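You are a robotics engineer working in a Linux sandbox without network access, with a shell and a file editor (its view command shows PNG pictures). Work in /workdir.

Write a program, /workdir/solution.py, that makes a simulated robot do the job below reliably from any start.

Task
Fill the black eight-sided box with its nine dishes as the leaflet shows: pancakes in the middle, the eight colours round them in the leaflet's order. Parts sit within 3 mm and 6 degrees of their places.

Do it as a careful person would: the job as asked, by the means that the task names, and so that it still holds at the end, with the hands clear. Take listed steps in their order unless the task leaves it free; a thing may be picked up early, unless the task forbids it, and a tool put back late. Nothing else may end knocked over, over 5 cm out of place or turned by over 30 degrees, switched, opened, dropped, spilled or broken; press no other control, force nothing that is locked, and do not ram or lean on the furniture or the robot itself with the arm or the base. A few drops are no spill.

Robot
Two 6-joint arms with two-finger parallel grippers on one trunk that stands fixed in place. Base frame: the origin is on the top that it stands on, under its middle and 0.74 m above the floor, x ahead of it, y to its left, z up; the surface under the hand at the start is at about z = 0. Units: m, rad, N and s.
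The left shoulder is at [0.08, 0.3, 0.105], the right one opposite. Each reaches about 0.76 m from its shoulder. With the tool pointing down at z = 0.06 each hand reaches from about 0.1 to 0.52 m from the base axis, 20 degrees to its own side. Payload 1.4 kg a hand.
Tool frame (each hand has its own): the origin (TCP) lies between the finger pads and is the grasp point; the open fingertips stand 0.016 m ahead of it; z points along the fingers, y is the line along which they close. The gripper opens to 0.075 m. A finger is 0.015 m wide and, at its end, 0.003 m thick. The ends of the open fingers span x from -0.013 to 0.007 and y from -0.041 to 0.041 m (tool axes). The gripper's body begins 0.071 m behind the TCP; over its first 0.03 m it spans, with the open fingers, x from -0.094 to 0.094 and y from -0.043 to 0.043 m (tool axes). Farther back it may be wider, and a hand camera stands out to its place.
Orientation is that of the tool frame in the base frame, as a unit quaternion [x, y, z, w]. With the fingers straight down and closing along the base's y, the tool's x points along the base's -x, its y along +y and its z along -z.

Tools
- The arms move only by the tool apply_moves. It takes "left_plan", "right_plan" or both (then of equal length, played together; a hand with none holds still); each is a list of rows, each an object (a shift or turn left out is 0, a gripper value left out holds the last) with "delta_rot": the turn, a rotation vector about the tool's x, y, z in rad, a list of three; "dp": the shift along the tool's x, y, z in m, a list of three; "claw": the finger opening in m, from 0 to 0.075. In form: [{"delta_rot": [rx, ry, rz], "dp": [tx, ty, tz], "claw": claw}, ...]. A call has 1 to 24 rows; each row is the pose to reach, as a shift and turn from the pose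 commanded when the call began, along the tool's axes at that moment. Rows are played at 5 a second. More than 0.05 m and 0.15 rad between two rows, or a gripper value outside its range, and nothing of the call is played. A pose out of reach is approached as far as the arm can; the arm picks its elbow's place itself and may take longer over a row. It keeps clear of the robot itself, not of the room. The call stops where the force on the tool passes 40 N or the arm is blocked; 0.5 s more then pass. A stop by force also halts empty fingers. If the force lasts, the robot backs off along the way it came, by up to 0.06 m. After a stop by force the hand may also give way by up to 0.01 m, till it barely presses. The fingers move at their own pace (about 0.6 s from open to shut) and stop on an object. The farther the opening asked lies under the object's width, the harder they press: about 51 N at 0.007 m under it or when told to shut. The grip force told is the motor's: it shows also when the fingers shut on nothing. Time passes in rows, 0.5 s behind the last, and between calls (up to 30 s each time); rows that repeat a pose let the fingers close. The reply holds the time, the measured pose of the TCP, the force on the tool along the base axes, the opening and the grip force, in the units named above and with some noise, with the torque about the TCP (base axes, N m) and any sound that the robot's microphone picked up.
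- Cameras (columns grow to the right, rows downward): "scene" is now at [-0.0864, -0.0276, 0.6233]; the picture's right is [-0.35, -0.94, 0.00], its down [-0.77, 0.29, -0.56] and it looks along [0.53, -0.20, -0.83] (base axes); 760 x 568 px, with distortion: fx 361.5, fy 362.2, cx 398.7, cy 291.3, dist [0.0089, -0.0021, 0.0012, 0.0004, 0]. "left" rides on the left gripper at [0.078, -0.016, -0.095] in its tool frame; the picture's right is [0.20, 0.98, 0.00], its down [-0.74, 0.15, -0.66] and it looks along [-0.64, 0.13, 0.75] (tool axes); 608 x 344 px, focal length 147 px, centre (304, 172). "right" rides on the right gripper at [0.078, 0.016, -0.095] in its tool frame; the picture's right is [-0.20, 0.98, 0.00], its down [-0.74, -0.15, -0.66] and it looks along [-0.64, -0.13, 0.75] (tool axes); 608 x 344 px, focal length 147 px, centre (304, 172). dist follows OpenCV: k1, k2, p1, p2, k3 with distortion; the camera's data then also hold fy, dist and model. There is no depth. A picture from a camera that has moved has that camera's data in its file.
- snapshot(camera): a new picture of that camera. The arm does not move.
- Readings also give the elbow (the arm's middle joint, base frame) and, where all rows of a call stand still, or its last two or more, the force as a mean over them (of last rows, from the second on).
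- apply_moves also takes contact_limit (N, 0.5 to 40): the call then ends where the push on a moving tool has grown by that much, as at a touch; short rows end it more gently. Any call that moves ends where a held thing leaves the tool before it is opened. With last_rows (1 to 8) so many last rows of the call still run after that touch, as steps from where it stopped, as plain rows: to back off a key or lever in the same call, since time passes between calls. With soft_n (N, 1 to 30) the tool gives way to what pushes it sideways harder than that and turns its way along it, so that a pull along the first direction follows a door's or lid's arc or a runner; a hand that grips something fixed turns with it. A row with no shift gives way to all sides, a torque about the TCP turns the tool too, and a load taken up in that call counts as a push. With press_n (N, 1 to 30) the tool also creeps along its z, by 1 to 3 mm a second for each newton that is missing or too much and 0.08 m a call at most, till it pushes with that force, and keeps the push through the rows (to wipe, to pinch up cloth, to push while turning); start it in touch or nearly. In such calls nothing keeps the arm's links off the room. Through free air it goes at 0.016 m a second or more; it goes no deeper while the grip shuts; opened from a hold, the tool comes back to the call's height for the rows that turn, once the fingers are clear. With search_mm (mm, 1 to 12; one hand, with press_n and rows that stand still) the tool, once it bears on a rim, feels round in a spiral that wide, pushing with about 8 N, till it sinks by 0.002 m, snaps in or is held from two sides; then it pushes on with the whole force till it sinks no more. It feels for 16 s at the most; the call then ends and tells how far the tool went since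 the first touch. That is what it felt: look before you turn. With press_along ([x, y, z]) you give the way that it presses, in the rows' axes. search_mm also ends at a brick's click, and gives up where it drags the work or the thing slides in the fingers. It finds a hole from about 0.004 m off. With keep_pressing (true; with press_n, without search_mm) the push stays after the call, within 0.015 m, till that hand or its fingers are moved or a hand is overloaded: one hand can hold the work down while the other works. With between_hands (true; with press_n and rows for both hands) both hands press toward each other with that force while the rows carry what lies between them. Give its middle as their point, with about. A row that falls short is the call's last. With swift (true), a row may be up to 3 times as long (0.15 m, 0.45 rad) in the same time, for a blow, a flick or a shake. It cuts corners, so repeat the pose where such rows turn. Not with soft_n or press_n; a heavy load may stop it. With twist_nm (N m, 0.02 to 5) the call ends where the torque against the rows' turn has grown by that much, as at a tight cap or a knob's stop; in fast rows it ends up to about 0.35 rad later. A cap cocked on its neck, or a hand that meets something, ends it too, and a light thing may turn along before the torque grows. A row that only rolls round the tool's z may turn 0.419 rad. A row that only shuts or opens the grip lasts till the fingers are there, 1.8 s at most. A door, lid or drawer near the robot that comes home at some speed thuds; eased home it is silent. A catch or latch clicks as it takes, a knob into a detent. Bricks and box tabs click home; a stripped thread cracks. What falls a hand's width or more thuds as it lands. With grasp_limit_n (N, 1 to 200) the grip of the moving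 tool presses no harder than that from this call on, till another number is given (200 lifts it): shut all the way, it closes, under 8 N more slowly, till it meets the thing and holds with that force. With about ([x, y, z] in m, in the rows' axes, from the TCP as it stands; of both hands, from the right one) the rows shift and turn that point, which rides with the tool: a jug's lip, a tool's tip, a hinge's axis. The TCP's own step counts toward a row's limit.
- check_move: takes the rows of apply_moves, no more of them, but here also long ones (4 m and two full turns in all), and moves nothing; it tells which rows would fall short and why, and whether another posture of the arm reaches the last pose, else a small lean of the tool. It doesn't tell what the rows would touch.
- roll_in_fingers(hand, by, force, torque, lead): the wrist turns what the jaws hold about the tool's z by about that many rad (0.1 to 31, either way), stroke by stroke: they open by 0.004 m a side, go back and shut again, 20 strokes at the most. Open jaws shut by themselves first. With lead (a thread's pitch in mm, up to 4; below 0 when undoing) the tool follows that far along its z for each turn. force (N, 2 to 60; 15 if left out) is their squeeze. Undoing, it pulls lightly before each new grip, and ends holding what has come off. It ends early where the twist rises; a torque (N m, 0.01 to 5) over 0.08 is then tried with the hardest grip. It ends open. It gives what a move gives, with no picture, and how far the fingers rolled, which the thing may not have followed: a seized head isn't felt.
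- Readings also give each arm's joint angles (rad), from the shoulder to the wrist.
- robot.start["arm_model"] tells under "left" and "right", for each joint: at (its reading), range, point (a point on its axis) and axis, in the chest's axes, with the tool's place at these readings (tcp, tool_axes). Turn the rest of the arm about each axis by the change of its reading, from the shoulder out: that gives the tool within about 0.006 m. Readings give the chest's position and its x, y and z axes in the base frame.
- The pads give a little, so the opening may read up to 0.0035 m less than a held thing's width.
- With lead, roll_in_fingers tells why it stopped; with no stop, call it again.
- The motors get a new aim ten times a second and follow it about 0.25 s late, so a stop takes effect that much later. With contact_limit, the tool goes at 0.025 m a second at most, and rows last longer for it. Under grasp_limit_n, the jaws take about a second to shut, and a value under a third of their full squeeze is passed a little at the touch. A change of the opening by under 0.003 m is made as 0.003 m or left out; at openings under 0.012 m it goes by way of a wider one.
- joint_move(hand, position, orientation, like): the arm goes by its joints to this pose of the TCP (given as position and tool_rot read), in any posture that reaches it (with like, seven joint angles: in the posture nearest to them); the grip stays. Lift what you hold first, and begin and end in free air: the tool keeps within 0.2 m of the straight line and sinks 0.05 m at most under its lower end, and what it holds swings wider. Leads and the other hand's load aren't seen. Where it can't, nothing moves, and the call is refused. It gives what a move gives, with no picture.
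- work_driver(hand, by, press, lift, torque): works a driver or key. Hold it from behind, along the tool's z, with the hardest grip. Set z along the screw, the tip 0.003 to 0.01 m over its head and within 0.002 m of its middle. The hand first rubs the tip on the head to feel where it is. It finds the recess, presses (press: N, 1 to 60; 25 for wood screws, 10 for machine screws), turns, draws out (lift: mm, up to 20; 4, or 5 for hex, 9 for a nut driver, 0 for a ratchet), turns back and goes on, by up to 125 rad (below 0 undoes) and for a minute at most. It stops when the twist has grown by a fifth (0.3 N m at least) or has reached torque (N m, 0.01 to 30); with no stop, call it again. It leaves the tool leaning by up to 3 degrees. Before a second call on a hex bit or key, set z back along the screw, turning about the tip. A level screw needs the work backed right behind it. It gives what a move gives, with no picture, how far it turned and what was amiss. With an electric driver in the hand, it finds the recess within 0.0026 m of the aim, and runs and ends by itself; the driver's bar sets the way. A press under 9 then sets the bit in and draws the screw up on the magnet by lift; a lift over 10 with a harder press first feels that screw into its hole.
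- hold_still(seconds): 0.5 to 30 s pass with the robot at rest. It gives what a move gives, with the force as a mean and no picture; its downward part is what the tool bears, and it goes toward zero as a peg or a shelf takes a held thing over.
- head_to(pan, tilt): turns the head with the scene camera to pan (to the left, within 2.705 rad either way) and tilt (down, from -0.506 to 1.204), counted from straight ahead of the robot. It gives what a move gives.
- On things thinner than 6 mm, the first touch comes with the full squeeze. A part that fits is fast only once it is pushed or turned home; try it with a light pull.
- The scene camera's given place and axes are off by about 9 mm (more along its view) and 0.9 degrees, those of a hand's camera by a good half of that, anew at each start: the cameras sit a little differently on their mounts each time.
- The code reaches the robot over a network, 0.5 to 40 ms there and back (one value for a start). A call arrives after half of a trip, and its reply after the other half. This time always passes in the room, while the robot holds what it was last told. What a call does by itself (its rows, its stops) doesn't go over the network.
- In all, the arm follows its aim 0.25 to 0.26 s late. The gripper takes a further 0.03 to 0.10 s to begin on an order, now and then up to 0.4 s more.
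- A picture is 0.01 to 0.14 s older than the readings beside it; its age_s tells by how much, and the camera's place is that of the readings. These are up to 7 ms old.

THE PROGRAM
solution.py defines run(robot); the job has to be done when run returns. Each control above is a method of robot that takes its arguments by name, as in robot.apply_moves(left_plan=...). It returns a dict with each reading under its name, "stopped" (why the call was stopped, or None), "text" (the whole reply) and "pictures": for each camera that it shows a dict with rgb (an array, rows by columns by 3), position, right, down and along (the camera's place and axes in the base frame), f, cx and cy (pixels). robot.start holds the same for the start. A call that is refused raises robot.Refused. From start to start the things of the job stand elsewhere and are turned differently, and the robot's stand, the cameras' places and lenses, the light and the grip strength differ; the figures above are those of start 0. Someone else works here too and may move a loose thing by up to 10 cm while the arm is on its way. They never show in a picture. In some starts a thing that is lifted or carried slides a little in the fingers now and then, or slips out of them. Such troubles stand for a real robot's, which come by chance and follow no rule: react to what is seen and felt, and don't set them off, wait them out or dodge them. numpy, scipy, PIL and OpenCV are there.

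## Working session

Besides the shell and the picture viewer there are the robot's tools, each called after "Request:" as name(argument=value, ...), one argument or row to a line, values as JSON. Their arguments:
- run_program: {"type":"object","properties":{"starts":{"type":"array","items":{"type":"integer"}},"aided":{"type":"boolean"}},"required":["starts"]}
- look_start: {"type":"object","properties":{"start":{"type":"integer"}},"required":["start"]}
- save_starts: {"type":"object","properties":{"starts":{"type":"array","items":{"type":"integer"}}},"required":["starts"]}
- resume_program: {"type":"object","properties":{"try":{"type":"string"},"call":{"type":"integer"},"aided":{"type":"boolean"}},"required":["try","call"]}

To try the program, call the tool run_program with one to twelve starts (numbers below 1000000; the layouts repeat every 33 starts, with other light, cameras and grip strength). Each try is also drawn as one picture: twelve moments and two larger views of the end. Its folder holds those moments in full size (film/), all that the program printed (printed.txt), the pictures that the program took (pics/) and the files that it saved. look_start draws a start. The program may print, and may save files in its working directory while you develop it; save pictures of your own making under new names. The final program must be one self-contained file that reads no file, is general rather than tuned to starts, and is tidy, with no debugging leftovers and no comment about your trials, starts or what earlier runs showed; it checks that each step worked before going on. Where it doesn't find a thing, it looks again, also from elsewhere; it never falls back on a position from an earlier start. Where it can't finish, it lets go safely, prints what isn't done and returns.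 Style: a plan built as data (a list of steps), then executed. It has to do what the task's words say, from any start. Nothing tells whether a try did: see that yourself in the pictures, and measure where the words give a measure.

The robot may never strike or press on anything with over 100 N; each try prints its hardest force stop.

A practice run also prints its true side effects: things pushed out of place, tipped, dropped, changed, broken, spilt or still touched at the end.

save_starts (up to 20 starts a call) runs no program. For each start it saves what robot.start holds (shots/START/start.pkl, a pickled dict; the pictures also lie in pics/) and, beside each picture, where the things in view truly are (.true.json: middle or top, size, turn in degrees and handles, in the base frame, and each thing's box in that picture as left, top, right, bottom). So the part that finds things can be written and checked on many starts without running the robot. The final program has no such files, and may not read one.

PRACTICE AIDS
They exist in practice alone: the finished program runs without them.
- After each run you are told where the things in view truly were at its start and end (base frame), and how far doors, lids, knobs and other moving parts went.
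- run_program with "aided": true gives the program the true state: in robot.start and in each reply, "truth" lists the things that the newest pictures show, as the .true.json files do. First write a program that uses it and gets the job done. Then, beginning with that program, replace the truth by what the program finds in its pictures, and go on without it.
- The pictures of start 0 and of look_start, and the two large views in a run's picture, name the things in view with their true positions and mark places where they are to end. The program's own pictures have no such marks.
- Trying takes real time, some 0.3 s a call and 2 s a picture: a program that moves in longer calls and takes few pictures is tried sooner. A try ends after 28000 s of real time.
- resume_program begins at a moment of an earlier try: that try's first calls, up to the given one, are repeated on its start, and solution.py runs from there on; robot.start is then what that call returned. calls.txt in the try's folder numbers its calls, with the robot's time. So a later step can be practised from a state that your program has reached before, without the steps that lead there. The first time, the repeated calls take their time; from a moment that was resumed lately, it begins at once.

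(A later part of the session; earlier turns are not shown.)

Request:
run_program(
  starts=[59,60,61,62,63,64,65,54,99,100],
)

```text
start 59: the program ran to its end; ended at 666 s after 408 calls; force stops 0; side effects: none; picture: runs/023_start59/film.png
truly, at the start (base frame, m): eight-sided lacquer box middle [0.295, -0.22, 0.015], turned -90.0 degrees; carrot dish middle [0.39, -0.4, 0.022], turned -95.0 degrees; cucumber dish middle [0.234, -0.041, 0.022], turned 87.0 degrees; beef dish middle [0.265, -0.508, 0.022], turned -170.0 degrees; egg yolk dish middle [0.307, 0.065, 0.022], turned 12.0 degrees; red cabbage dish middle [0.248, -0.401, 0.022], turned 168.0 degrees; radish dish middle [0.318, -0.03, 0.022], turned -88.0 degrees; red pepper dish middle [0.375, -0.508, 0.022], turned -5.0 degrees; black mushroom dish middle [0.222, 0.055, 0.022], turned -178.0 degrees; pancake dish middle [0.4, 0.028, 0.029], turned -71.0 degrees; platter leaflet middle [0.587, -0.248, 0.133], turned -88.0 degrees; tray of four dishes middle [0.32, -0.46, 0.007], turned -90.0 degrees; tray of five dishes middle [0.313, 0.017, 0.007], turned -83.0 degrees
truly, at the end (base frame, m): eight-sided lacquer box middle [0.295, -0.22, 0.015], turned -90.0 degrees; carrot dish middle [0.354, -0.22, 0.026], turned -90.0 degrees; cucumber dish middle [0.337, -0.262, 0.026], turned -135.0 degrees; beef dish middle [0.295, -0.28, 0.026], turned -180.0 degrees; egg yolk dish middle [0.253, -0.261, 0.026], turned 135.0 degrees; red cabbage dish middle [0.236, -0.22, 0.026], turned 91.0 degrees; radish dish middle [0.254, -0.179, 0.026], turned 45.0 degrees; red pepper dish middle [0.295, -0.162, 0.026], turned 0.0 degrees; black mushroom dish middle [0.336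, -0.179, 0.026], turned -45.0 degrees; pancake dish middle [0.295, -0.221, 0.033], turned -135.0 degrees; tray of four dishes middle [0.32, -0.46, 0.007], turned -90.0 degrees; platter leaflet middle [0.587, -0.248, 0.133], turned -88.0 degrees; tray of five dishes middle [0.313, 0.017, 0.007], turned -83.0 degrees; patchwork cloth middle [0.325, -0.789, 0.025], its own corners [[0.334, -0.803, 0.005], [0.318, -0.901, 0.008], [0.316, -0.769, 0.062], [0.28, -0.703, 0.006]], 15% lying open; flat bamboo basket middle [0.305, -0.795, 0.018], turned -90.0 degrees

start 60: the program ran to its end; ended at 718 s after 431 calls; force stops 0; side effects: none; picture: runs/023_start60/film.png
truly, at the start (base frame, m): eight-sided lacquer box middle [0.295, -0.17, 0.015], turned -90.0 degrees; carrot dish middle [0.422, -0.343, 0.022], turned 117.0 degrees; cucumber dish middle [0.24, 0.01, 0.022], turned 81.0 degrees; beef dish middle [0.272, -0.463, 0.022], turned -169.0 degrees; egg yolk dish middle [0.323, 0.108, 0.022], turned 6.0 degrees; red cabbage dish middle [0.267, -0.344, 0.022], turned -139.0 degrees; radish dish middle [0.325, 0.013, 0.022], turned -94.0 degrees; red pepper dish middle [0.424, -0.451, 0.022], turned 14.0 degrees; black mushroom dish middle [0.238, 0.107, 0.022], turned 176.0 degrees; pancake dish middle [0.416, 0.086, 0.029], turned -38.0 degrees; tray of four dishes middle [0.326, -0.415, 0.007], turned -89.0 degrees; platter leaflet middle [0.604, -0.155, 0.133], turned -89.0 degrees; tray of five dishes middle [0.324, 0.061, 0.007], turned -89.0 degrees
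truly, at the end (base frame, m): eight-sided lacquer box middle [0.295, -0.17, 0.015], turned -90.0 degrees; carrot dish middle [0.354, -0.17, 0.026], turned -90.0 degrees; cucumber dish middle [0.337, -0.211, 0.026], turned -135.0 degrees; beef dish middle [0.295, -0.229, 0.026], turned 179.0 degrees; egg yolk dish middle [0.254, -0.211, 0.026], turned 136.0 degrees; red cabbage dish middle [0.237, -0.17, 0.026], turned 90.0 degrees; radish dish middle [0.254, -0.129, 0.026], turned 45.0 degrees; red pepper dish middle [0.295, -0.112, 0.026], turned 0.0 degrees; black mushroom dish middle [0.337, -0.128, 0.026], turned -45.0 degrees; pancake dish middle [0.295, -0.17, 0.033], turned -45.0 degrees; tray of four dishes middle [0.326, -0.415, 0.007], turned -89.0 degrees; tray of five dishes middle [0.324, 0.061, 0.007], turned -89.0 degrees; patchwork cloth middle [0.325, -0.739, 0.025], its own corners [[0.334, -0.753, 0.005], [0.318, -0.851, 0.008], [0.316, -0.719, 0.062], [0.28, -0.653, 0.006]], 15% lying open; flat bamboo basket middle [0.305, -0.745, 0.018], turned -90.0 degrees; platter leaflet middle [0.604, -0.155, 0.133], turned -89.0 degrees

start 61: the program ran to its end; ended at 820 s after 501 calls; force stops 0; side effects: none; picture: runs/023_start61/film.png
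truly, at the start (base frame, m): eight-sided lacquer box middle [0.32, -0.179, 0.015], turned -8.0 degrees; carrot dish middle [0.321, -0.371, 0.022], turned 150.0 degrees; cucumber dish middle [0.243, 0.018, 0.022], turned 80.0 degrees; beef dish middle [0.262, -0.473, 0.022], turned -169.0 degrees; egg yolk dish middle [0.327, 0.114, 0.022], turned 5.0 degrees; red cabbage dish middle [0.218, -0.38, 0.022], turned -79.0 degrees; radish dish middle [0.327, 0.018, 0.022], turned -95.0 degrees; red pepper dish middle [0.413, -0.467, 0.022], turned -170.0 degrees; black mushroom dish middle [0.242, 0.114, 0.022], turned 175.0 degrees; pancake dish middle [0.415, 0.066, 0.029], turned -78.0 degrees; tray of four dishes middle [0.316, -0.425, 0.007], turned -89.0 degrees; tray of five dishes middle [0.327, 0.066, 0.007], turned -90.0 degrees; patchwork cloth middle [0.325, -0.739, 0.025], its own corners [[0.334, -0.753, 0.005], [0.318, -0.851, 0.008], [0.316, -0.719, 0.062], [0.28, -0.653, 0.006]], 15% lying open; flat bamboo basket middle [0.305, -0.745, 0.018], turned -90.0 degrees; platter leaflet middle [0.606, -0.227, 0.133], turned -91.0 degrees
truly, at the end (base frame, m): eight-sided lacquer box middle [0.32, -0.179, 0.015], turned -8.0 degrees; carrot dish middle [0.378, -0.188, 0.026], turned -99.0 degrees; cucumber dish middle [0.355, -0.226, 0.026], turned -144.0 degrees; beef dish middle [0.311, -0.237, 0.026], turned 172.0 degrees; egg yolk dish middle [0.273, -0.214, 0.026], turned 128.0 degrees; red cabbage dish middle [0.262, -0.171, 0.026], turned 82.0 degrees; radish dish middle [0.285, -0.133, 0.026], turned 37.0 degrees; red pepper dish middle [0.327, -0.122, 0.026], turned -8.0 degrees; black mushroom dish middle [0.367, -0.144, 0.026], turned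 -54.0 degrees; pancake dish middle [0.319, -0.18, 0.033], turned -98.0 degrees; tray of four dishes middle [0.316, -0.425, 0.007], turned -89.0 degrees; tray of five dishes middle [0.327, 0.066, 0.007], turned -90.0 degrees; patchwork cloth middle [0.325, -0.739, 0.025], its own corners [[0.334, -0.753, 0.005], [0.318, -0.851, 0.008], [0.316, -0.719, 0.062], [0.28, -0.653, 0.006]], 15% lying open; platter leaflet middle [0.606, -0.227, 0.133], turned -91.0 degrees; flat bamboo basket middle [0.305, -0.745, 0.018], turned -90.0 degrees

start 62: the program ran to its end; ended at 649 s after 377 calls; force stops 0; side effects: none; picture: runs/023_start62/film.png
truly, at the start (base frame, m): eight-sided lacquer box middle [0.291, -0.211, 0.015], turned -86.0 degrees; carrot dish middle [0.372, -0.405, 0.022], turned -77.0 degrees; cucumber dish middle [0.234, -0.028, 0.022], turned 84.0 degrees; beef dish middle [0.237, -0.514, 0.022], turned 102.0 degrees; egg yolk dish middle [0.366, 0.084, 0.022], turned -179.0 degrees; red cabbage dish middle [0.238, -0.388, 0.022], turned 141.0 degrees; radish dish middle [0.318, -0.023, 0.022], turned -91.0 degrees; red pepper dish middle [0.404, -0.512, 0.022], turned -67.0 degrees; black mushroom dish middle [0.228, 0.068, 0.022], turned 179.0 degrees; pancake dish middle [0.409, -0.04, 0.029], turned 85.0 degrees; platter leaflet middle [0.593, -0.231, 0.133], turned -89.0 degrees; tray of four dishes middle [0.32, -0.456, 0.007], turned -87.0 degrees; tray of five dishes middle [0.316, 0.025, 0.007], turned -87.0 degrees
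truly, at the end (base frame, m): eight-sided lacquer box middle [0.291, -0.211, 0.015], turned -86.0 degrees; carrot dish middle [0.349, -0.207, 0.026], turned -86.0 degrees; cucumber dish middle [0.335, -0.249, 0.026], turned -131.0 degrees; beef dish middle [0.295, -0.269, 0.026], turned -175.0 degrees; egg yolk dish middle [0.253, -0.256, 0.026], turned 138.0 degrees; red cabbage dish middle [0.232, -0.215, 0.026], turned 94.0 degrees; radish dish middle [0.247, -0.173, 0.026], turned 49.0 degrees; red pepper dish middle [0.287, -0.153, 0.026], turned 4.0 degrees; black mushroom dish middle [0.329, -0.167, 0.026], turned -41.0 degrees; pancake dish middle [0.29, -0.211, 0.033], turned 50.0 degrees; tray of four dishes middle [0.32, -0.456, 0.007], turned -87.0 degrees; platter leaflet middle [0.593, -0.231, 0.133], turned -89.0 degrees; tray of five dishes middle [0.316, 0.025, 0.007], turned -87.0 degrees; patchwork cloth middle [0.325, -0.789, 0.025], its own corners [[0.334, -0.803, 0.005], [0.318, -0.901, 0.008], [0.316, -0.769, 0.062], [0.28, -0.703, 0.006]], 15% lying open; flat bamboo basket middle [0.305, -0.795, 0.018], turned -90.0 degrees

start 63: the program ran to its end; ended at 681 s after 407 calls; force stops 0; side effects: none; picture: runs/023_start63/film.png
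truly, at the start (base frame, m): eight-sided lacquer box middle [0.295, -0.17, 0.015], turned -90.0 degrees; carrot dish middle [0.375, -0.388, 0.022], turned -83.0 degrees; cucumber dish middle [0.417, 0.124, 0.022], turned -3.0 degrees; beef dish middle [0.26, -0.477, 0.022], turned -173.0 degrees; egg yolk dish middle [0.318, 0.113, 0.022], turned -1.0 degrees; red cabbage dish middle [0.266, -0.381, 0.022], turned 92.0 degrees; radish dish middle [0.308, 0.017, 0.022], turned -101.0 degrees; red pepper dish middle [0.354, -0.498, 0.022], turned -82.0 degrees; black mushroom dish middle [0.233, 0.122, 0.022], turned 169.0 degrees; pancake dish middle [0.395, 0.043, 0.029], turned 14.0 degrees; tray of four dishes middle [0.318, -0.432, 0.007], turned -93.0 degrees; platter leaflet middle [0.596, -0.213, 0.133], turned -91.0 degrees; tray of five dishes middle [0.313, 0.065, 0.007], turned -96.0 degrees
truly, at the end (base frame, m): eight-sided lacquer box middle [0.295, -0.17, 0.015], turned -90.0 degrees; carrot dish middle [0.354, -0.17, 0.026], turned -91.0 degrees; cucumber dish middle [0.336, -0.211, 0.026], turned -135.0 degrees; beef dish middle [0.295, -0.228, 0.026], turned 180.0 degrees; egg yolk dish middle [0.254, -0.211, 0.026], turned 135.0 degrees; red cabbage dish middle [0.237, -0.17, 0.026], turned 90.0 degrees; radish dish middle [0.254, -0.128, 0.026], turned 45.0 degrees; red pepper dish middle [0.294, -0.11, 0.026], turned 0.0 degrees; black mushroom dish middle [0.336, -0.129, 0.026], turned -44.0 degrees; pancake dish middle [0.295, -0.171, 0.033], turned 0.0 degrees; tray of four dishes middle [0.318, -0.432, 0.007], turned -93.0 degrees; tray of five dishes middle [0.313, 0.065, 0.007], turned -96.0 degrees; patchwork cloth middle [0.325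, -0.739, 0.025], its own corners [[0.334, -0.753, 0.005], [0.318, -0.851, 0.008], [0.316, -0.719, 0.062], [0.28, -0.653, 0.006]], 15% lying open; platter leaflet middle [0.596, -0.213, 0.133], turned -91.0 degrees; flat bamboo basket middle [0.305, -0.745, 0.018], turned -90.0 degrees

start 64: the program ran to its end; ended at 918 s after 535 calls; force stops 0; side effects: none; picture: runs/023_start64/film.png
truly, at the start (base frame, m): eight-sided lacquer box middle [0.296, -0.232, 0.015], turned -92.0 degrees; carrot dish middle [0.372, -0.434, 0.022], turned -79.0 degrees; cucumber dish middle [0.219, -0.03, 0.022], turned 79.0 degrees; beef dish middle [0.229, -0.537, 0.022], turned -23.0 degrees; egg yolk dish middle [0.306, 0.064, 0.022], turned 4.0 degrees; red cabbage dish middle [0.263, -0.435, 0.022], turned 96.0 degrees; radish dish middle [0.303, -0.032, 0.022], turned -96.0 degrees; red pepper dish middle [0.421, -0.536, 0.022], turned 7.0 degrees; black mushroom dish middle [0.221, 0.067, 0.022], turned 174.0 degrees; pancake dish middle [0.395, 0.05, 0.029], turned -66.0 degrees; tray of four dishes middle [0.318, -0.483, 0.007], turned -89.0 degrees; tray of five dishes middle [0.305, 0.016, 0.007], turned -91.0 degrees; patchwork cloth middle [0.325, -0.789, 0.025], its own corners [[0.334, -0.803, 0.005], [0.318, -0.901, 0.008], [0.316, -0.769, 0.062], [0.28, -0.703, 0.006]], 15% lying open; flat bamboo basket middle [0.305, -0.795, 0.018], turned -90.0 degrees
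truly, at the end (base frame, m): eight-sided lacquer box middle [0.296, -0.233, 0.015], turned -92.0 degrees; carrot dish middle [0.354, -0.235, 0.026], turned -92.0 degrees; cucumber dish middle [0.336, -0.275, 0.026], turned -138.0 degrees; beef dish middle [0.294, -0.292, 0.026], turned 178.0 degrees; egg yolk dish middle [0.253, -0.272, 0.026], turned 132.0 degrees; red cabbage dish middle [0.238, -0.23, 0.026], turned 87.0 degrees; radish dish middle [0.256, -0.19, 0.026], turned 43.0 degrees; red pepper dish middle [0.299, -0.174, 0.026], turned -3.0 degrees; black mushroom dish middle [0.339, -0.193, 0.026], turned -48.0 degrees; pancake dish middle [0.295, -0.232, 0.033], turned -137.0 degrees; tray of four dishes middle [0.318, -0.483, 0.007], turned -89.0 degrees; tray of five dishes middle [0.305, 0.016, 0.007], turned -91.0 degrees; platter leaflet middle [0.577, -0.138, 0.133], turned -92.0 degrees; patchwork cloth middle [0.325, -0.789, 0.025], its own corners [[0.334, -0.803, 0.005], [0.318, -0.901, 0.008], [0.316, -0.769, 0.062], [0.28, -0.703, 0.006]], 15% lying open; flat bamboo basket middle [0.305, -0.795, 0.018], turned -90.0 degrees

start 65: the program ran to its end; ended at 788 s after 482 calls; force stops 0; side effects: none; picture: runs/023_start65/film.png
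truly, at the start (base frame, m): eight-sided lacquer box middle [0.354, -0.18, 0.015], turned 84.0 degrees; carrot dish middle [0.387, -0.374, 0.022], turned 124.0 degrees; cucumber dish middle [0.231, 0.015, 0.022], turned 82.0 degrees; beef dish middle [0.241, -0.487, 0.022], turned -85.0 degrees; egg yolk dish middle [0.312, 0.114, 0.022], turned 7.0 degrees; red cabbage dish middle [0.256, -0.383, 0.022], turned 98.0 degrees; radish dish middle [0.316, 0.018, 0.022], turned -93.0 degrees; red pepper dish middle [0.37, -0.474, 0.022], turned -2.0 degrees; black mushroom dish middle [0.227, 0.111, 0.022], turned 177.0 degrees; pancake dish middle [0.402, 0.07, 0.029], turned -76.0 degrees; tray of four dishes middle [0.313, -0.429, 0.007], turned -87.0 degrees; platter leaflet middle [0.591, -0.142, 0.133], turned -89.0 degrees; tray of five dishes middle [0.314, 0.066, 0.007], turned -88.0 degrees
truly, at the end (base frame, m): eight-sided lacquer box middle [0.354, -0.18, 0.015], turned 84.0 degrees; carrot dish middle [0.413, -0.186, 0.026], turned -96.0 degrees; cucumber dish middle [0.391, -0.225, 0.026], turned -141.0 degrees; beef dish middle [0.348, -0.238, 0.026], turned 174.0 degrees; egg yolk dish middle [0.309, -0.217, 0.026], turned 129.0 degrees; red cabbage dish middle [0.296, -0.173, 0.026], turned 84.0 degrees; radish dish middle [0.318, -0.135, 0.026], turned 39.0 degrees; red pepper dish middle [0.36, -0.121, 0.026], turned -6.0 degrees; black mushroom dish middle [0.4, -0.143, 0.026], turned -51.0 degrees; pancake dish middle [0.354, -0.18, 0.033], turned -96.0 degrees; tray of four dishes middle [0.313, -0.429, 0.007], turned -87.0 degrees; tray of five dishes middle [0.314, 0.066, 0.007], turned -88.0 degrees; patchwork cloth middle [0.325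, -0.739, 0.025], its own corners [[0.334, -0.753, 0.005], [0.318, -0.851, 0.008], [0.316, -0.719, 0.062], [0.28, -0.653, 0.006]], 15% lying open; flat bamboo basket middle [0.305, -0.745, 0.018], turned -90.0 degrees; platter leaflet middle [0.591, -0.142, 0.133], turned -89.0 degrees

start 54: the program ran to its end; ended at 903 s after 687 calls; force stops 0; side effects: none; picture: runs/023_start54/film.png
truly, at the start (base frame, m): eight-sided lacquer box middle [0.344, -0.128, 0.015], turned 86.0 degrees; carrot dish middle [0.399, -0.32, 0.022], turned 53.0 degrees; cucumber dish middle [0.235, 0.069, 0.022], turned 84.0 degrees; beef dish middle [0.205, -0.344, 0.022], turned -156.0 degrees; egg yolk dish middle [0.313, 0.17, 0.022], turned 9.0 degrees; red cabbage dish middle [0.309, -0.304, 0.022], turned -101.0 degrees; radish dish middle [0.319, 0.075, 0.022], turned -91.0 degrees; red pepper dish middle [0.389, -0.417, 0.022], turned 12.0 degrees; black mushroom dish middle [0.404, 0.154, 0.022], turned -163.0 degrees; pancake dish middle [0.404, 0.065, 0.029], turned 89.0 degrees; tray of four dishes middle [0.314, -0.372, 0.007], turned -88.0 degrees; tray of five dishes middle [0.316, 0.123, 0.007], turned -86.0 degrees; platter leaflet middle [0.593, -0.155, 0.133], turned -89.0 degrees; patchwork cloth middle [0.325, -0.689, 0.025], its own corners [[0.334, -0.703, 0.005], [0.318, -0.801, 0.008], [0.316, -0.669, 0.062], [0.28, -0.603, 0.006]], 15% lying open; flat bamboo basket middle [0.305, -0.695, 0.018], turned -90.0 degrees
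truly, at the end (base frame, m): eight-sided lacquer box middle [0.344, -0.128, 0.015], turned 86.0 degrees; carrot dish middle [0.402, -0.133, 0.026], turned -95.0 degrees; cucumber dish middle [0.381, -0.173, 0.026], turned -140.0 degrees; beef dish middle [0.339, -0.187, 0.026], turned 176.0 degrees; egg yolk dish middle [0.299, -0.167, 0.026], turned 131.0 degrees; red cabbage dish middle [0.285, -0.124, 0.026], turned 86.0 degrees; radish dish middle [0.306, -0.084, 0.026], turned 41.0 degrees; red pepper dish middle [0.347, -0.069, 0.026], turned -4.0 degrees; black mushroom dish middle [0.388, -0.091, 0.026], turned -49.0 degrees; pancake dish middle [0.343, -0.129, 0.033], turned 130.0 degrees; tray of four dishes middle [0.314, -0.372, 0.007], turned -88.0 degrees; tray of five dishes middle [0.316, 0.123, 0.007], turned -86.0 degrees; patchwork cloth middle [0.325, -0.689, 0.025], its own corners [[0.334, -0.703, 0.005], [0.318, -0.801, 0.008], [0.316, -0.669, 0.062], [0.28, -0.603, 0.006]], 15% lying open; flat bamboo basket middle [0.305, -0.695, 0.018], turned -90.0 degrees; platter leaflet middle [0.593, -0.155, 0.133], turned -89.0 degrees

start 99: the program ran to its end; ended at 600 s after 380 calls; force stops 0; side effects: none; picture: runs/023_start99/film.png
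truly, at the start (base frame, m): eight-sided lacquer box middle [0.296, -0.201, 0.015], turned -9.0 degrees; carrot dish middle [0.333, -0.412, 0.022], turned 175.0 degrees; cucumber dish middle [0.173, -0.014, 0.022], turned 82.0 degrees; beef dish middle [0.193, -0.528, 0.022], turned 95.0 degrees; egg yolk dish middle [0.255, 0.085, 0.022], turned 7.0 degrees; red cabbage dish middle [0.205, -0.426, 0.022], turned -76.0 degrees; radish dish middle [0.258, -0.011, 0.022], turned -93.0 degrees; red pepper dish middle [0.328, -0.523, 0.022], turned -1.0 degrees; black mushroom dish middle [0.17, 0.082, 0.022], turned 177.0 degrees; pancake dish middle [0.344, 0.04, 0.029], turned -76.0 degrees; tray of four dishes middle [0.27, -0.478, 0.007], turned -86.0 degrees; patchwork cloth middle [0.275, -0.789, 0.025], its own corners [[0.284, -0.803, 0.005], [0.268, -0.901, 0.008], [0.266, -0.769, 0.062], [0.23, -0.703, 0.006]], 15% lying open; tray of five dishes middle [0.256, 0.037, 0.007], turned -88.0 degrees; flat bamboo basket middle [0.255, -0.795, 0.018], turned -90.0 degrees; platter leaflet middle [0.538, -0.199, 0.133], turned -90.0 degrees
truly, at the end (base frame, m): eight-sided lacquer box middle [0.296, -0.201, 0.015], turned -9.0 degrees; carrot dish middle [0.354, -0.21, 0.026], turned -99.0 degrees; cucumber dish middle [0.33, -0.248, 0.026], turned -144.0 degrees; beef dish middle [0.287, -0.259, 0.026], turned 171.0 degrees; egg yolk dish middle [0.249, -0.235, 0.026], turned 126.0 degrees; red cabbage dish middle [0.238, -0.191, 0.026], turned 81.0 degrees; radish dish middle [0.261, -0.153, 0.026], turned 36.0 degrees; red pepper dish middle [0.305, -0.143, 0.026], turned -8.0 degrees; black mushroom dish middle [0.343, -0.166, 0.026], turned -55.0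 degrees; pancake dish middle [0.296, -0.201, 0.033], turned -99.0 degrees; tray of four dishes middle [0.27, -0.478, 0.007], turned -86.0 degrees; platter leaflet middle [0.538, -0.199, 0.133], turned -90.0 degrees; tray of five dishes middle [0.256, 0.037, 0.007], turned -88.0 degrees; patchwork cloth middle [0.275, -0.789, 0.025], its own corners [[0.284, -0.803, 0.005], [0.268, -0.901, 0.008], [0.266, -0.769, 0.062], [0.23, -0.703, 0.006]], 15% lying open; flat bamboo basket middle [0.255, -0.795, 0.018], turned -90.0 degrees

start 100: the program ran to its end; ended at 672 s after 418 calls; force stops 0; side effects: none; picture: runs/023_start100/film.png
truly, at the start (base frame, m): eight-sided lacquer box middle [0.295, -0.17, 0.015], turned -90.0 degrees; carrot dish middle [0.41, -0.383, 0.022], turned -108.0 degrees; cucumber dish middle [0.231, 0.009, 0.022], turned 80.0 degrees; beef dish middle [0.204, -0.478, 0.022], turned -47.0 degrees; egg yolk dish middle [0.315, 0.106, 0.022], turned 5.0 degrees; red cabbage dish middle [0.292, -0.36, 0.022], turned -17.0 degrees; radish dish middle [0.315, 0.01, 0.022], turned -95.0 degrees; red pepper dish middle [0.367, -0.479, 0.022], turned -10.0 degrees; black mushroom dish middle [0.23, 0.106, 0.022], turned 175.0 degrees; pancake dish middle [0.412, 0.002, 0.029], turned -150.0 degrees; tray of four dishes middle [0.316, -0.426, 0.007], turned -95.0 degrees; platter leaflet middle [0.582, -0.169, 0.133], turned -91.0 degrees; tray of five dishes middle [0.315, 0.058, 0.007], turned -90.0 degrees
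truly, at the end (base frame, m): eight-sided lacquer box middle [0.295, -0.17, 0.015], turned -90.0 degrees; carrot dish middle [0.354, -0.171, 0.026], turned -90.0 degrees; cucumber dish middle [0.336, -0.212, 0.026], turned -136.0 degrees; beef dish middle [0.295, -0.229, 0.026], turned -180.0 degrees; egg yolk dish middle [0.254, -0.211, 0.026], turned 135.0 degrees; red cabbage dish middle [0.236, -0.17, 0.026], turned 90.0 degrees; radish dish middle [0.254, -0.129, 0.026], turned 45.0 degrees; red pepper dish middle [0.295, -0.111, 0.026], turned -1.0 degrees; black mushroom dish middle [0.336, -0.129, 0.026], turned -45.0 degrees; pancake dish middle [0.295, -0.171, 0.033], turned -135.0 degrees; tray of four dishes middle [0.316, -0.426, 0.007], turned -95.0 degrees; tray of five dishes middle [0.315, 0.058, 0.007], turned -90.0 degrees; patchwork cloth middle [0.325, -0.739, 0.025], its own corners [[0.334, -0.753, 0.005], [0.318, -0.851, 0.008], [0.316, -0.719, 0.062], [0.28, -0.653, 0.006]], 15% lying open; platter leaflet middle [0.582, -0.169, 0.133], turned -91.0 degrees; flat bamboo basket middle [0.305, -0.745, 0.018], turned -90.0 degrees
```

```bash
cd /workdir && md5sum solution.py && wc -l solution.py && ls runs | grep '^023' && for d in runs/023_start*; do echo "== $d"; ls $d | tr '\n' ' '; echo; wc -l $d/calls.txt; cat $d/printed.txt | head -5; done; head -40 runs/023_start61/calls.txt
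```

```text
32a19d387eec5ab388597a2703b96a3a  solution.py
1850 solution.py
023_start100
023_start54
023_start59
023_start60
023_start61
023_start62
023_start63
023_start64
023_start65
023_start99
== runs/023_start100
calls.txt film film.png pics printed.txt solution.py 
418 runs/023_start100/calls.txt
== runs/023_start54
calls.txt film film.png pics printed.txt solution.py 
687 runs/023_start54/calls.txt
== runs/023_start59
calls.txt film film.png pics printed.txt solution.py 
408 runs/023_start59/calls.txt
== runs/023_start60
calls.txt film film.png pics printed.txt solution.py 
431 runs/023_start60/calls.txt
== runs/023_start61
calls.txt film film.png pics printed.txt solution.py 
501 runs/023_start61/calls.txt
== runs/023_start62
calls.txt film film.png pics printed.txt solution.py 
377 runs/023_start62/calls.txt
== runs/023_start63
calls.txt film film.png pics printed.txt solution.py 
407 runs/023_start63/calls.txt
== runs/023_start64
calls.txt film film.png pics printed.txt solution.py 
535 runs/023_start64/calls.txt
== runs/023_start65
calls.txt film film.png pics printed.txt solution.py 
482 runs/023_start65/calls.txt
== runs/023_start99
calls.txt film film.png pics printed.txt solution.py 
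380 runs/023_start99/calls.txt
1 0.1 s snapshot
2 5.0 s joint_move
3 10.4 s apply_moves
4 10.4 s snapshot
5 16.6 s apply_moves
6 16.6 s snapshot
7 22.6 s apply_moves
8 24.9 s apply_moves
9 25.0 s snapshot
10 29.1 s apply_moves
11 29.1 s snapshot
12 29.7 s snapshot
13 33.5 s snapshot
14 39.7 s apply_moves
15 39.7 s snapshot
16 43.1 s snapshot
17 51.5 s apply_moves
18 51.5 s snapshot
19 54.8 s check_move
20 55.5 s joint_move
21 60.9 s apply_moves
22 63.8 s apply_moves
23 63.8 s snapshot
24 66.7 s apply_moves
25 66.7 s snapshot
26 68.9 s apply_moves
27 68.9 s snapshot
28 70.2 s apply_moves
29 70.2 s snapshot
30 71.5 s apply_moves
31 72.6 s apply_moves
32 72.6 s snapshot
33 74.5 s apply_moves
34 77.8 s apply_moves
35 77.8 s snapshot
36 83.6 s apply_moves
37 86.0 s apply_moves
38 86.0 s snapshot
39 89.1 s apply_moves
40 89.1 s snapshot
```

```bash
cd /workdir && grep -n "^def \|^class \|^    def " solution.py | head -200
```

```text
55:class Trouble(Exception):
61:def skew(v):
65:def turn(v):
70:def pose(R=np.eye(3), p=(0, 0, 0)):
76:def flat(x=0.0, y=0.0, z=0.0, yaw=0.0):
80:def inv(T):
84:def at(T, points):
88:def nudge(v):
92:def twist(T):
96:def adjoint(T):
103:def raised(T, by):
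107:def backed(tool, by):
111:def yaw_of(T):
115:def lean_of(T):
119:def slant_of(T):
124:def wrap(angle, period=2 * np.pi):
128:def spread(shift, lean, yaw=None, height=None):
136:class Shape:
143:    def __init__(self, edges, solids, outline=None, top=0.0, period=2 * np.pi, piece=0.004, rim=(), underside=()):
159:    def bottom(self, T):
163:    def hides(self, T, points):
178:def octagon(apothem):
183:def cup(inset):
187:def wedge(inset):
195:def oblong(length, width):
199:def level(outline, z):
203:def prism(outline, low, high):
207:def loop(outline, z, gain):
212:def vessel(outer, inner, foot, floor, top):
217:def dish_shape(outline, food, top, period, foot):
227:def box_shape():
239:def hand_shape(width):
257:def hand_skin(width):
266:def arm_shape(joints):
280:def as_seen(shape, T):
284:def normals_of(outline):
289:def outside(outline, points):
295:def footprint(outline, T, z=0.0):
299:def intrusion(points, bodies, room=0.0):
312:def gap(a, b, shifts=np.zeros(2)):
327:class View:
330:    def __init__(self, picture):
343:    def project(self, points):
352:    def shows(self, points):
356:    def visible(self, points, bodies):
362:    def colours(self, uv):
368:class Edges:
377:    def __init__(self, view, bodies):
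421:    def window(self, cuts):
426:    def across(self, extra=0):
429:    def cuts(self, extra=0):
433:    def rates(self):
439:    def matches(self, reach):
448:    def patchiness(self):
456:    def modes(self, root, off, draws, scale=1.0):
486:    def fine(self):
498:    def quality(self):
506:def fit(view, shape, guess, doubt, others=(), riders=(), tries=1, rounds=0):
511:    def beside(other, T):
517:    def edges_at(T):
520:    def refined(T):
538:    def best_near(T, scale):
554:def slackened(found):
559:def best_of(fits, T=None):
564:def stencils(shape, cell):
577:def sightings(view, camera, shape, ground, span, most, blind=None):
612:def table_sightings(view, camera, shape):
617:def perched_sightings(shot, shape, place):
634:def glaze(shot, points):
647:def tipped_sightings(shots, shape, place):
665:def consensus(shots, shape, T):
686:def lookalikes(shape, T):
692:def food_misses(view, shape, T, others, shaded=False):
713:def identify(view, shape, T, others, shaded=False):
721:def may_be(name, misses, margin):
728:class Chain:
732:    def __init__(self, start, hand):
741:    def forward(self, q):
751:    def skeleton(self, q):
759:    def inverse(self, T, q):
770:    def polar(self, T):
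776:class Estimate(namedtuple('Estimate', 'pose rates')):
779:    def then(self, other):
782:    def inverse(self):
786:class World:
797:    def __init__(self, start):
810:    def reset(self, name, value, sizes):
815:    def loosen(self, name, sizes):
818:    def put(self, name, carrier, T, sizes):
823:    def lose(self, *names):
830:    def moved(self, hand, q):
842:    def unknown(self, name):
850:    def estimate(self, name):
858:    def camera(self, name):
861:    def seen_from(self, camera, name):
864:    def where(self, name):
867:    def known(self, names=SHAPES):
870:    def riders(self, name):
873:    def outline(self, name):
877:    def noise(name, found):
882:    def upsets(self, name):
896:    def surprise(self, camera, name, found, upset=0.0):
902:    def measure(self, camera, name, found):
920:    def bodies(self, camera):
930:    def track(self, view, camera, name, insist=False):
956:    def observe(self, view, camera, wanted=(), most=4):
987:    def review(self, view, camera, names):
998:    def faces_right(self, view, camera, name):
1006:    def tipped(self, name):
1009:    def in_box(self, T):
1012:    def on_tray(self, name):
1016:    def tray_floors(self):
1022:    def stand(self, name, T, sizes):
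1031:    def search(self, view, camera):
1038:    def search_box(self, view, camera):
1052:    def search_dishes(self, view, camera):
1079:    def shot(self, view, camera):
1082:    def search_fallen(self, shots, name):
1124:    def standing(self, but=None):
1128:    def clash(self, shape, T, but=None):
1138:class Arm:
1148:    def __init__(self, robot, world, hand):
1153:    def joints(self):
1156:    def tool(self):
1159:    def read(self, reply):
1166:    def solve(self, T, margin=0.08):
1181:    def plan(self, aims):
1191:    def clear_of_body(self, over, T):
1199:    def follow(self, reply):
1206:    def play(self, aims):
1214:    def anchor(self):
1221:    def lead(self, q, way):
1224:    def move(self, aims, way):
1232:    def go(self, T, pace=0.03):
1255:    def miss(self, T, point):
1262:    def trim(self, T, point, tolerance, tries=6):
1284:    def grip(self, claw, rows=4):
1317:def grasps(shape):
1329:def spare_grasps(shape):
1345:def width_across(shape, grasp):
1349:def set_down(shape, grasp):
1354:def carried(shape, T):
1359:def righted(shape, spot, grasp):
1367:class Planner:
1370:    def __init__(self, world, arms):
1373:    def first_cell(self):
1384:    def cell(self, name, out=0.0):
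1390:    def error(self, name):
1395:    def seated(self, name):
1401:    def opening(name, T, grasp, obstacles):
1410:    def feasible(self, name, hand, T, grasp, obstacles, margin=0.08):
1418:    def strain(self, hand, tool):
1423:    def seating(self, name, grasp, margin=0.08):
1433:    def spots(self, name):
1452:    def stopovers(self, name):
1461:    def takes(self, name, hand, choice=grasps):
1468:    def direct(self, name):
1472:    def relay(self, name, choice=grasps):
1481:    def strays(self, names):
1484:    def next_take(self, waiting):
1497:    def spot_for(self, name, hand, grasp):
1504:class Job:
1507:    def __init__(self, robot):
1517:    def outlook(self, hand, bearing, distance, roll, height=0.125):
1524:    def viewpoints(self, name, count=7):
1542:    def overlook(self, hand, name, aside=0.0, out=0.0, roll=0.0):
1547:    def held(self, hand):
1550:    def rise(self, hand, height=CARRY_HEIGHT):
1560:    def travel(self, hand, T):
1568:    def rest(self, hand):
1574:    def look(self, camera, *wanted, most=4):
1578:    def watch(self, hand, *wanted):
1582:    def insist(self, wanted, seen):
1588:    def scan(self, camera, *wanted):
1597:    def calibrate(self, hand, over):
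1610:    def peer(self, hand, T):
1619:    def circle(self, name):
1630:    def find(self, *names):
1649:    def require(self, *names):
1655:    def steer(self, hand, goal, point, tolerance, wanted, pace=0.006, rounds=4):
1669:    def pick(self, name, hand, grasp):
1708:    def lower(self, name, hand, target, stages):
1723:    def release(self, name, hand):
1734:    def set_aside(self, name, hand):
1741:    def put_back(self, name, hand):
1749:    def deliver(self, name, hand, due):
1759:    def advance(self, names):
1780:    def recover(self):
1795:    def survey(self, names):
1800:    def fill(self, names):
1807:    def check(self, names):
1820:    def perform(self, step, names):
1831:    def withdraw(self):
1841:def run(robot):
```

```bash
cd /workdir && sed -n 1,54p solution.py && sed -n 1500,1850p solution.py
```

```text
"""Fill the eight-sided lacquer box with its nine dishes, as the leaflet shows.

The box, the dishes and the fingers are matched to the pictures as edge models. A Kalman
filter keeps their poses together with the errors of the arms and the cameras. Each dish is held by
its top between two parallel walls and steered into its cell by the hand's camera.
"""
import itertools
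import re
from collections import Counter, namedtuple
from contextlib import suppress
from functools import lru_cache, reduce

import cv2
import numpy as np
from scipy.ndimage import binary_fill_holes
from scipy.spatial import ConvexHull, cKDTree
from scipy.spatial.transform import Rotation
from scipy.special import ndtr

# The leaflet's view from above, clockwise from the far side.
RING = ('carrot', 'cucumber', 'beef', 'egg yolk', 'red cabbage', 'radish', 'red pepper', 'black mushroom')
DISHES = RING + ('pancake',)
HANDS = ('left', 'right')

# Each food's log colour (red, green, blue) against that of its dish's rim: in shade, and in glare.
FOOD_COLOURS = {
    'carrot': ((-0.07, -0.76, -1.47), (0.10, -0.37, -0.72)),
    'cucumber': ((-0.74, -0.55, -1.03), (-0.28, -0.12, -0.53)),
    'beef': ((-0.73, -1.17, -1.33), (-0.42, -0.78, -0.87)),
    'egg yolk': ((0.12, -0.17, -1.61), (0.21, -0.01, -0.67)),
    'red cabbage': ((-0.92, -1.41, -0.81), (-0.52, -0.93, -0.34)),
    'radish': ((-0.09, -0.18, -0.14), (0.41, 0.32, 0.38)),
    'red pepper': ((-0.10, -1.43, -1.48), (0.03, -0.90, -0.84)),
    'black mushroom': ((-1.58, -1.67, -1.63), (-0.70, -0.75, -0.67)),
    'pancake': ((-0.27, -0.43, -0.56), (0.23, 0.08, -0.03)),
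}
# These can hardly be told from a dish's glazed underside.
PALE_FOODS = ('radish', 'pancake')

# Sizes in m.
BOX_OUTER, BOX_INNER, BOX_HUB, BOX_TOP, BOX_FLOOR = 0.095, 0.0872, 0.0294, 0.0283, 0.0097
WEDGE_LENGTH, WEDGE_WIDTH, WEDGE_TOP = 0.0553, 0.0681, 0.0328
CUP_APOTHEM, CUP_TOP = 0.028, 0.0467
DISH_WALL = 0.0033
# Where a dish's wall seems to end below: standing, and tipped, when its chamfer comes into the light.
DISH_FEET = 0.003, 0.0007
TRAY_FLOOR, TRAY_RIM, CELL_RADIUS = 0.005, 0.013, 0.0581
FINGERTIP = np.array([0.002, 0.0, 0.016])
OPEN, GRIP_DEPTH, CARRY_HEIGHT = 0.075, 0.0125, 0.061

# The leans in rad from which a dish counts as tipped, and as lying on its side.
TIPPED, LYING = 0.5, 1.1


        poses = (righted(SHAPES[name], spot, grasp) for spot in itertools.chain(self.stopovers(name), self.spots(name)))
        return next((T for T in poses if self.feasible(name, hand, T, grasp, obstacles, 0.05)), None)


class Job:
    """Carries out the plan's steps."""

    def __init__(self, robot):
        self.robot, self.world = robot, World(robot.start)
        self.arms = {hand: Arm(robot, self.world, hand) for hand in HANDS}
        self.planner = Planner(self.world, self.arms)
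        self.calibrated, self.view, self.taken, self.origin = set(), None, None, None
        self.random = np.random.default_rng(0)
        self.mishaps = Trouble, robot.Refused, np.linalg.LinAlgError

    # ---- moving about

    def outlook(self, hand, bearing, distance, roll, height=0.125):
        """A pose high over the table, leaning as little as the arm allows."""
        arm = self.arms[hand]
        frame = flat(*arm.chain.points[0, :2], 0, np.radians(bearing)) @ flat(distance, 0, height)
        poses = [frame @ pose(turn([0, -lean, 0])) @ flat(yaw=np.radians(roll)) @ DOWN for lean in (0, 0.15, 0.3, 0.45)]
        return next((T for T in poses if arm.solve(T) is not None), poses[0])

    def viewpoints(self, name, count=7):
        """Hands and poses that give a good view of a thing's last place: from above, and then from all sides."""
        place, options = flat(*self.world.where(name)[:2, 3]), []
        corners = at(place, prism(oblong(0.08, 0.08), 0, 0.06))
        for hand, aside, distance, roll in itertools.product(
                HANDS, range(-48, 49, 12), (0.21, 0.26, 0.31, 0.36), range(-105, 106, 35)):
            T = self.outlook(hand, np.degrees(self.arms[hand].chain.polar(place)[0]) + aside, distance, roll)
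            camera, body = T @ self.world.mount[hand], (hand_shape(OPEN), inv(self.world.mount[hand]))
            framed = len(self.view.visible(at(inv(camera), corners), [body])) == len(corners)
            if framed and np.linalg.norm((camera - place)[:2, 3]) < 0.19 and self.arms[hand].solve(T) is not None:
                options.append((hand, T, (camera - place)[:2, 3] + self.random.normal(0, 0.005, 2)))
        cameras = np.array([camera for _, _, camera in options]).reshape(-1, 2)
        merit = 1 - np.linalg.norm(cameras, axis=1)
        for _ in range(min(count, len(options))):
            hand, T, camera = options[merit.argmax()]
            merit = np.minimum(merit, np.linalg.norm(cameras - camera, axis=1))
            yield hand, T

    def overlook(self, hand, name, aside=0.0, out=0.0, roll=0.0):
        """Bring a hand high over a thing."""
        bearing, distance = self.arms[hand].chain.polar(self.world.where(name))
        self.travel(hand, self.outlook(hand, np.degrees(bearing) + aside, np.clip(distance + out, 0.22, 0.36), roll))

    def held(self, hand):
        return next((name for name in self.world.known(DISHES) if self.world.carrier[name] == hand), None)

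    def rise(self, hand, height=CARRY_HEIGHT):
        """Lift what the hand holds straight up over the dishes, or draw the empty fingers back as high."""
        arm, name = self.arms[hand], self.held(hand)
        low = SHAPES[name].bottom(self.world.where(name)) if name else at(arm.tool(), FINGERTIP)[2] - 0.02
        if low < height - 0.008:
            back = 0 if name else height - low
            way = np.r_[-back * arm.tool()[:2, 2], height - low]
            poses = (flat(*share * way) @ arm.tool() for share in (1, 0.85, 0.7, 0.5))
            arm.go(next((T for T in poses if arm.solve(T, 0.02) is not None), arm.tool()), 0.012)

    def travel(self, hand, T):
        """Go over the dishes to a pose, with the other hand out of the way."""
        other = HANDS[hand == 'left']
        if np.linalg.norm(self.arms[other].tool()[:2, 3] - T[:2, 3]) < 0.3:
            self.rest(other)
        self.rise(hand)
        self.arms[hand].go(T)

    def rest(self, hand):
        self.rise(hand)
        self.arms[hand].go(self.outlook(hand, *REST[hand]))

    # ---- looking

    def look(self, camera, *wanted, most=4):
        self.view = View(self.robot.snapshot(camera=camera)['pictures'][camera])
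        return self.world.observe(self.view, camera, wanted, most)

    def watch(self, hand, *wanted):
        """Take a picture that has to show the wanted things."""
        self.insist(wanted, self.look(hand, *wanted))

    def insist(self, wanted, seen):
        unseen = set(wanted) - seen
        if unseen:
            self.world.lose(*(name for name in unseen if self.world.carrier[name] not in HANDS))
            raise Trouble('lost sight of: ' + ', '.join(sorted(unseen)))

    def scan(self, camera, *wanted):
        """Look at all that a picture shows, and search it for what is lost. Tells what was seen."""
        seen = self.look(camera, *wanted, most=len(SHAPES))
        if camera in HANDS:
            self.world.review(self.view, camera, seen)
        lost = set(self.world.lost)
        self.world.search(self.view, camera)
        return (seen - lost) | (lost - self.world.lost)

    def calibrate(self, hand, over):
        """Learn the errors of an arm and its camera from views of the fingers and of known things."""
        self.arms[hand].anchor()
        for aside, out, roll, claw in CALIBRATION:
            self.arms[hand].claw = claw
            self.overlook(hand, over, aside, out, roll)
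            view = View(self.robot.snapshot(camera=hand)['pictures'][hand])
            fingers = self.world.track(view, hand, hand)
            if self.world.observe(view, hand, ('box', over), most=6) and fingers:
                self.calibrated.add(hand)
        if hand not in self.calibrated:
            raise Trouble(f'the {hand} camera shows nothing known')

    def peer(self, hand, T):
        """Bring a hand to a pose, and search its camera's picture if that can be calibrated."""
        known = self.world.known()
        if hand not in self.calibrated and known:
            self.calibrate(hand, min(known, key=lambda name: self.arms[hand].chain.polar(self.world.where(name))[1]))
        self.travel(hand, T)
        if hand in self.calibrated:
            self.scan(hand)

    def circle(self, name):
        """Look at a lost dish's last place from more and more sides, till it is found."""
        shots = []
        for hand, T in self.viewpoints(name):
            self.peer(hand, T)
            shots.append(self.world.shot(self.view, hand))
            if name in self.world.lost:
                self.world.search_fallen(shots, name)
            if name not in self.world.lost:
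                return

    def find(self, *names):
        """Search for lost things from where the hands are, round where they were, and then from place to place."""
        def missing():
            return self.world.lost.intersection(names)

        for hand in reversed(HANDS):
            if missing() and hand in self.calibrated:
                self.rise(hand)
                self.scan(hand)
        for name in DISHES:
            if name in missing() and name in self.world.value:
                self.circle(name)
        for hand, *place in OUTLOOKS:
            if missing():
                self.scan('scene')
            if missing():
                self.peer(hand, self.outlook(hand, *place + self.random.uniform(-1, 1, 3) * [8, 0.02, 20]))
        return not missing()

    def require(self, *names):
        if not self.find(*names):
            raise Trouble('cannot find: ' + ', '.join(sorted(self.world.lost & set(names))))

    # ---- handling a dish

    def steer(self, hand, goal, point, tolerance, wanted, pace=0.006, rounds=4):
        """Bring the tool to a pose that is reckoned anew from each picture. Tells the last error."""
        arm = self.arms[hand]
        arm.go(goal(), pace)
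        error = np.linalg.norm(arm.miss(goal(), point())[0])
        for _ in range(rounds):
            if error < 0.005:
                arm.trim(goal(), point(), 0.8 * tolerance)
            self.watch(hand, *wanted)
            error = np.linalg.norm(arm.miss(goal(), point())[0])
            if not tolerance < error < 0.005:
                break
        return error

    def pick(self, name, hand, grasp):
        """Look at a dish from over it, steer the fingers round it, grip it and see that it comes along."""
        arm, world, width = self.arms[hand], self.world, width_across(SHAPES[name], grasp)
        arm.anchor()
        planned = world.where(name)
        arm.claw = self.planner.opening(name, planned, grasp, world.standing(name))
        self.travel(hand, carried(SHAPES[name], planned) @ grasp)
        planned = world.where(name)
        self.insist([name], self.scan(hand, name))
        if not world.faces_right(self.view, hand, name):
            world.lose(name)
            raise Trouble(f'the {name} faces another way')
        if np.any(np.abs(twist(inv(planned) @ world.where(name))) > spread(8, 8)):
            raise Trouble(f'the {name} has moved')
        claw = self.planner.opening(name, world.where(name), grasp, world.standing(name))
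        if claw is None:
            raise Trouble(f'no room for the fingers at the {name}')
        self.planner.failures[name, hand, grasp.tobytes()] += 1
        arm.claw, room = claw, (claw - width) / 2
        over = at(inv(grasp), SHAPES[name].skin)[:, 2].min()
        for height, tolerance in ((FINGERTIP[2] - over + 0.007, 0.35 * room), (0.0, 0.0014)):
            error = self.steer(hand, lambda: backed(world.where(name) @ grasp, height), lambda: inv(grasp),
                               tolerance, [name], 0.012)
            if error > max(0.7 * room, 0.003):
                raise Trouble(f'the fingers did not get round the {name}')
        reading = arm.grip(width - 0.015, 5)
        if not width - 0.005 < reading < width + 0.003:
            arm.grip(claw)
            raise Trouble(f'the grip on the {name} reads {reading * 1000:.0f} mm')
        if world.on_tray(name):
            world.vacated.append(world.outline(name))
        self.taken, self.origin = name, world.where(name)
        T = inv(grasp)
        T[[0, 2], 3] = (inv(arm.tool()) @ self.origin)[[0, 2], 3]
        world.put(name, hand, T, spread(0.8, 0.9))
        self.rise(hand)
        self.watch(hand, name)
        self.planner.failures.clear()

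    def lower(self, name, hand, target, stages):
        """Carry the held dish over a target and let it down by stages: height, way outwards, tolerance."""
        world = self.world
        wanted = [name, 'box'] if world.in_box(target(0)) else [name]
        self.travel(hand, carried(SHAPES[name], target(stages[0][1])) @ inv(world.value[name]))
        self.insist(wanted, self.scan(hand, *wanted))
        if world.clash(SHAPES[name], target(0)) > 0.004:
            raise Trouble(f'the place for the {name} is taken')
        for height, out, tolerance in stages:
            world.loosen(name, spread(0.2, 0.4))
            error = self.steer(hand, lambda: raised(target(out), height) @ inv(world.value[name]),
                               lambda: world.value[name], tolerance, wanted, rounds=4 if height > 0.01 else 2)
            if error > max(2 * tolerance, 0.0025):
                raise Trouble(f'the {name} does not go down')

    def release(self, name, hand):
        """Let go, draw the fingers back and see where the dish stands."""
        arm, world = self.arms[hand], self.world
        T = world.where(name)
        arm.grip(min(world.width[hand] + 0.011, OPEN))
        world.stand(name, T, spread(1, 0.25, 1.5, 0.4))
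        self.rise(hand)
        if world.carrier[name] == 'box':
            world.loosen('box', spread(0.5, 0, 0.4, 0))
        self.watch(hand, name)

    def set_aside(self, name, hand):
        spot = self.planner.spot_for(name, hand, inv(self.world.value[name]))
        if spot is None:
            return self.put_back(name, hand)
        self.lower(name, hand, lambda out: spot, [(0.012, 0, 0.002), (0.001, 0, 0.0015)])
        return self.release(name, hand)

    def put_back(self, name, hand):
        """Let the held dish down where it was taken, till it stands or the arm stops."""
        grasp = inv(self.world.value[name])
        self.travel(hand, carried(SHAPES[name], self.origin) @ grasp)
        with suppress(Trouble):
            self.arms[hand].go(raised(self.origin, 0.002) @ grasp, 0.005)
        self.release(name, hand)

    def deliver(self, name, hand, due):
        """Seat the held dish if it is due, or put it down where it can be taken in a way that allows that."""
        turned = self.planner.seating(name, inv(self.world.value[name]), 0.04) if due and hand == 'right' else None
        if turned is None:
            return self.set_aside(name, hand)
        last = set_down(SHAPES[name], inv(self.world.value[name]))
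        stages = [(WEDGE_TOP + 0.002, 0.003, 0.0012), (BOX_TOP - BOX_FLOOR + 0.001, -0.0004, 0.001), (last, 0, 0.0012)]
        self.lower(name, hand, lambda out: self.planner.cell(name, out) @ turned, stages)
        return self.release(name, hand)

    def advance(self, names):
        """Take the next step towards the box with one of these dishes."""
        self.require('box')
        for hand in HANDS:
            if self.held(hand):
                return self.deliver(self.held(hand), hand, self.held(hand) in names)
        for name in sorted(names, key=lambda name: name != self.taken):
            if not self.planner.strays(names):
                self.require(name)
        waiting = [name for name in self.world.known(names) if not self.planner.seated(name)]
        take = self.planner.next_take(waiting)
        if take:
            name, hand, grasp = take
            return self.pick(name, hand, grasp) if hand in self.calibrated else self.calibrate(hand, name)
        for name in waiting:
            self.overlook('right', name)
            self.world.lose(name)
            self.scan('right')
        if waiting:
            raise Trouble('no way to the box for: ' + ', '.join(waiting))

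    def recover(self):
        """Note what the fingers have lost, put back what they hold out of sight, and lift both hands clear."""
        for hand, arm in self.arms.items():
            name = self.held(hand)
            if name and arm.grip(arm.claw) < arm.claw + 0.006:
                self.world.lose(name)
                self.rise(hand, CARRY_HEIGHT + 0.025)
                arm.grip(OPEN)
            self.rise(hand)
            if self.held(hand) and name not in self.look(hand, name):
                self.put_back(name, hand)
            arm.anchor()

    # ---- the plan's steps

    def survey(self, names):
        self.require('box')
        self.calibrate('right', 'box')
        self.find(*names)

    def fill(self, names):
        for _ in range(50):
            if all(self.planner.seated(name) for name in names):
                return
            self.advance(names)
        raise Trouble('the dishes do not stay in their places')

    def check(self, names):
        """Look at the whole box afresh, from more sides if need be, and put right what is not in its place."""
        self.require('box')
        for name in self.world.known(names):
            self.world.loosen(name, spread(0.4, 0.2, 0.6, 0.2))
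        unseen = set(names)
        for roll in (0, 70, -70):
            if unseen:
                self.overlook('right', 'box', roll=roll)
                unseen -= self.scan('right', 'box', *self.world.known(names))
        self.world.lose(*unseen)
        self.fill(names)

    def perform(self, step, names):
        """Carry out a step of the plan, and take it up again after each setback."""
        for setbacks in itertools.count():
            try:
                if setbacks:
                    self.recover()
                return getattr(self, step)(names)
            except self.mishaps:
                if setbacks == SETBACKS:
                    raise

    def withdraw(self):
        """Put down what is still held, and take the hands clear."""
        for hand in sorted(self.calibrated):
            with suppress(*self.mishaps):
                if self.held(hand):
                    self.put_back(self.held(hand), hand)
            with suppress(*self.mishaps):
                self.rest(hand)


def run(robot):
    job = Job(robot)
    try:
        for step, names in PLAN:
            job.perform(step, names)
    except job.mishaps as trouble:
        undone = [name for name in DISHES if not job.planner.seated(name)]
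        print(f"Gave up: {trouble}. Not seen in place: {', '.join(undone) or 'none'}.")
    finally:
        job.withdraw()
```

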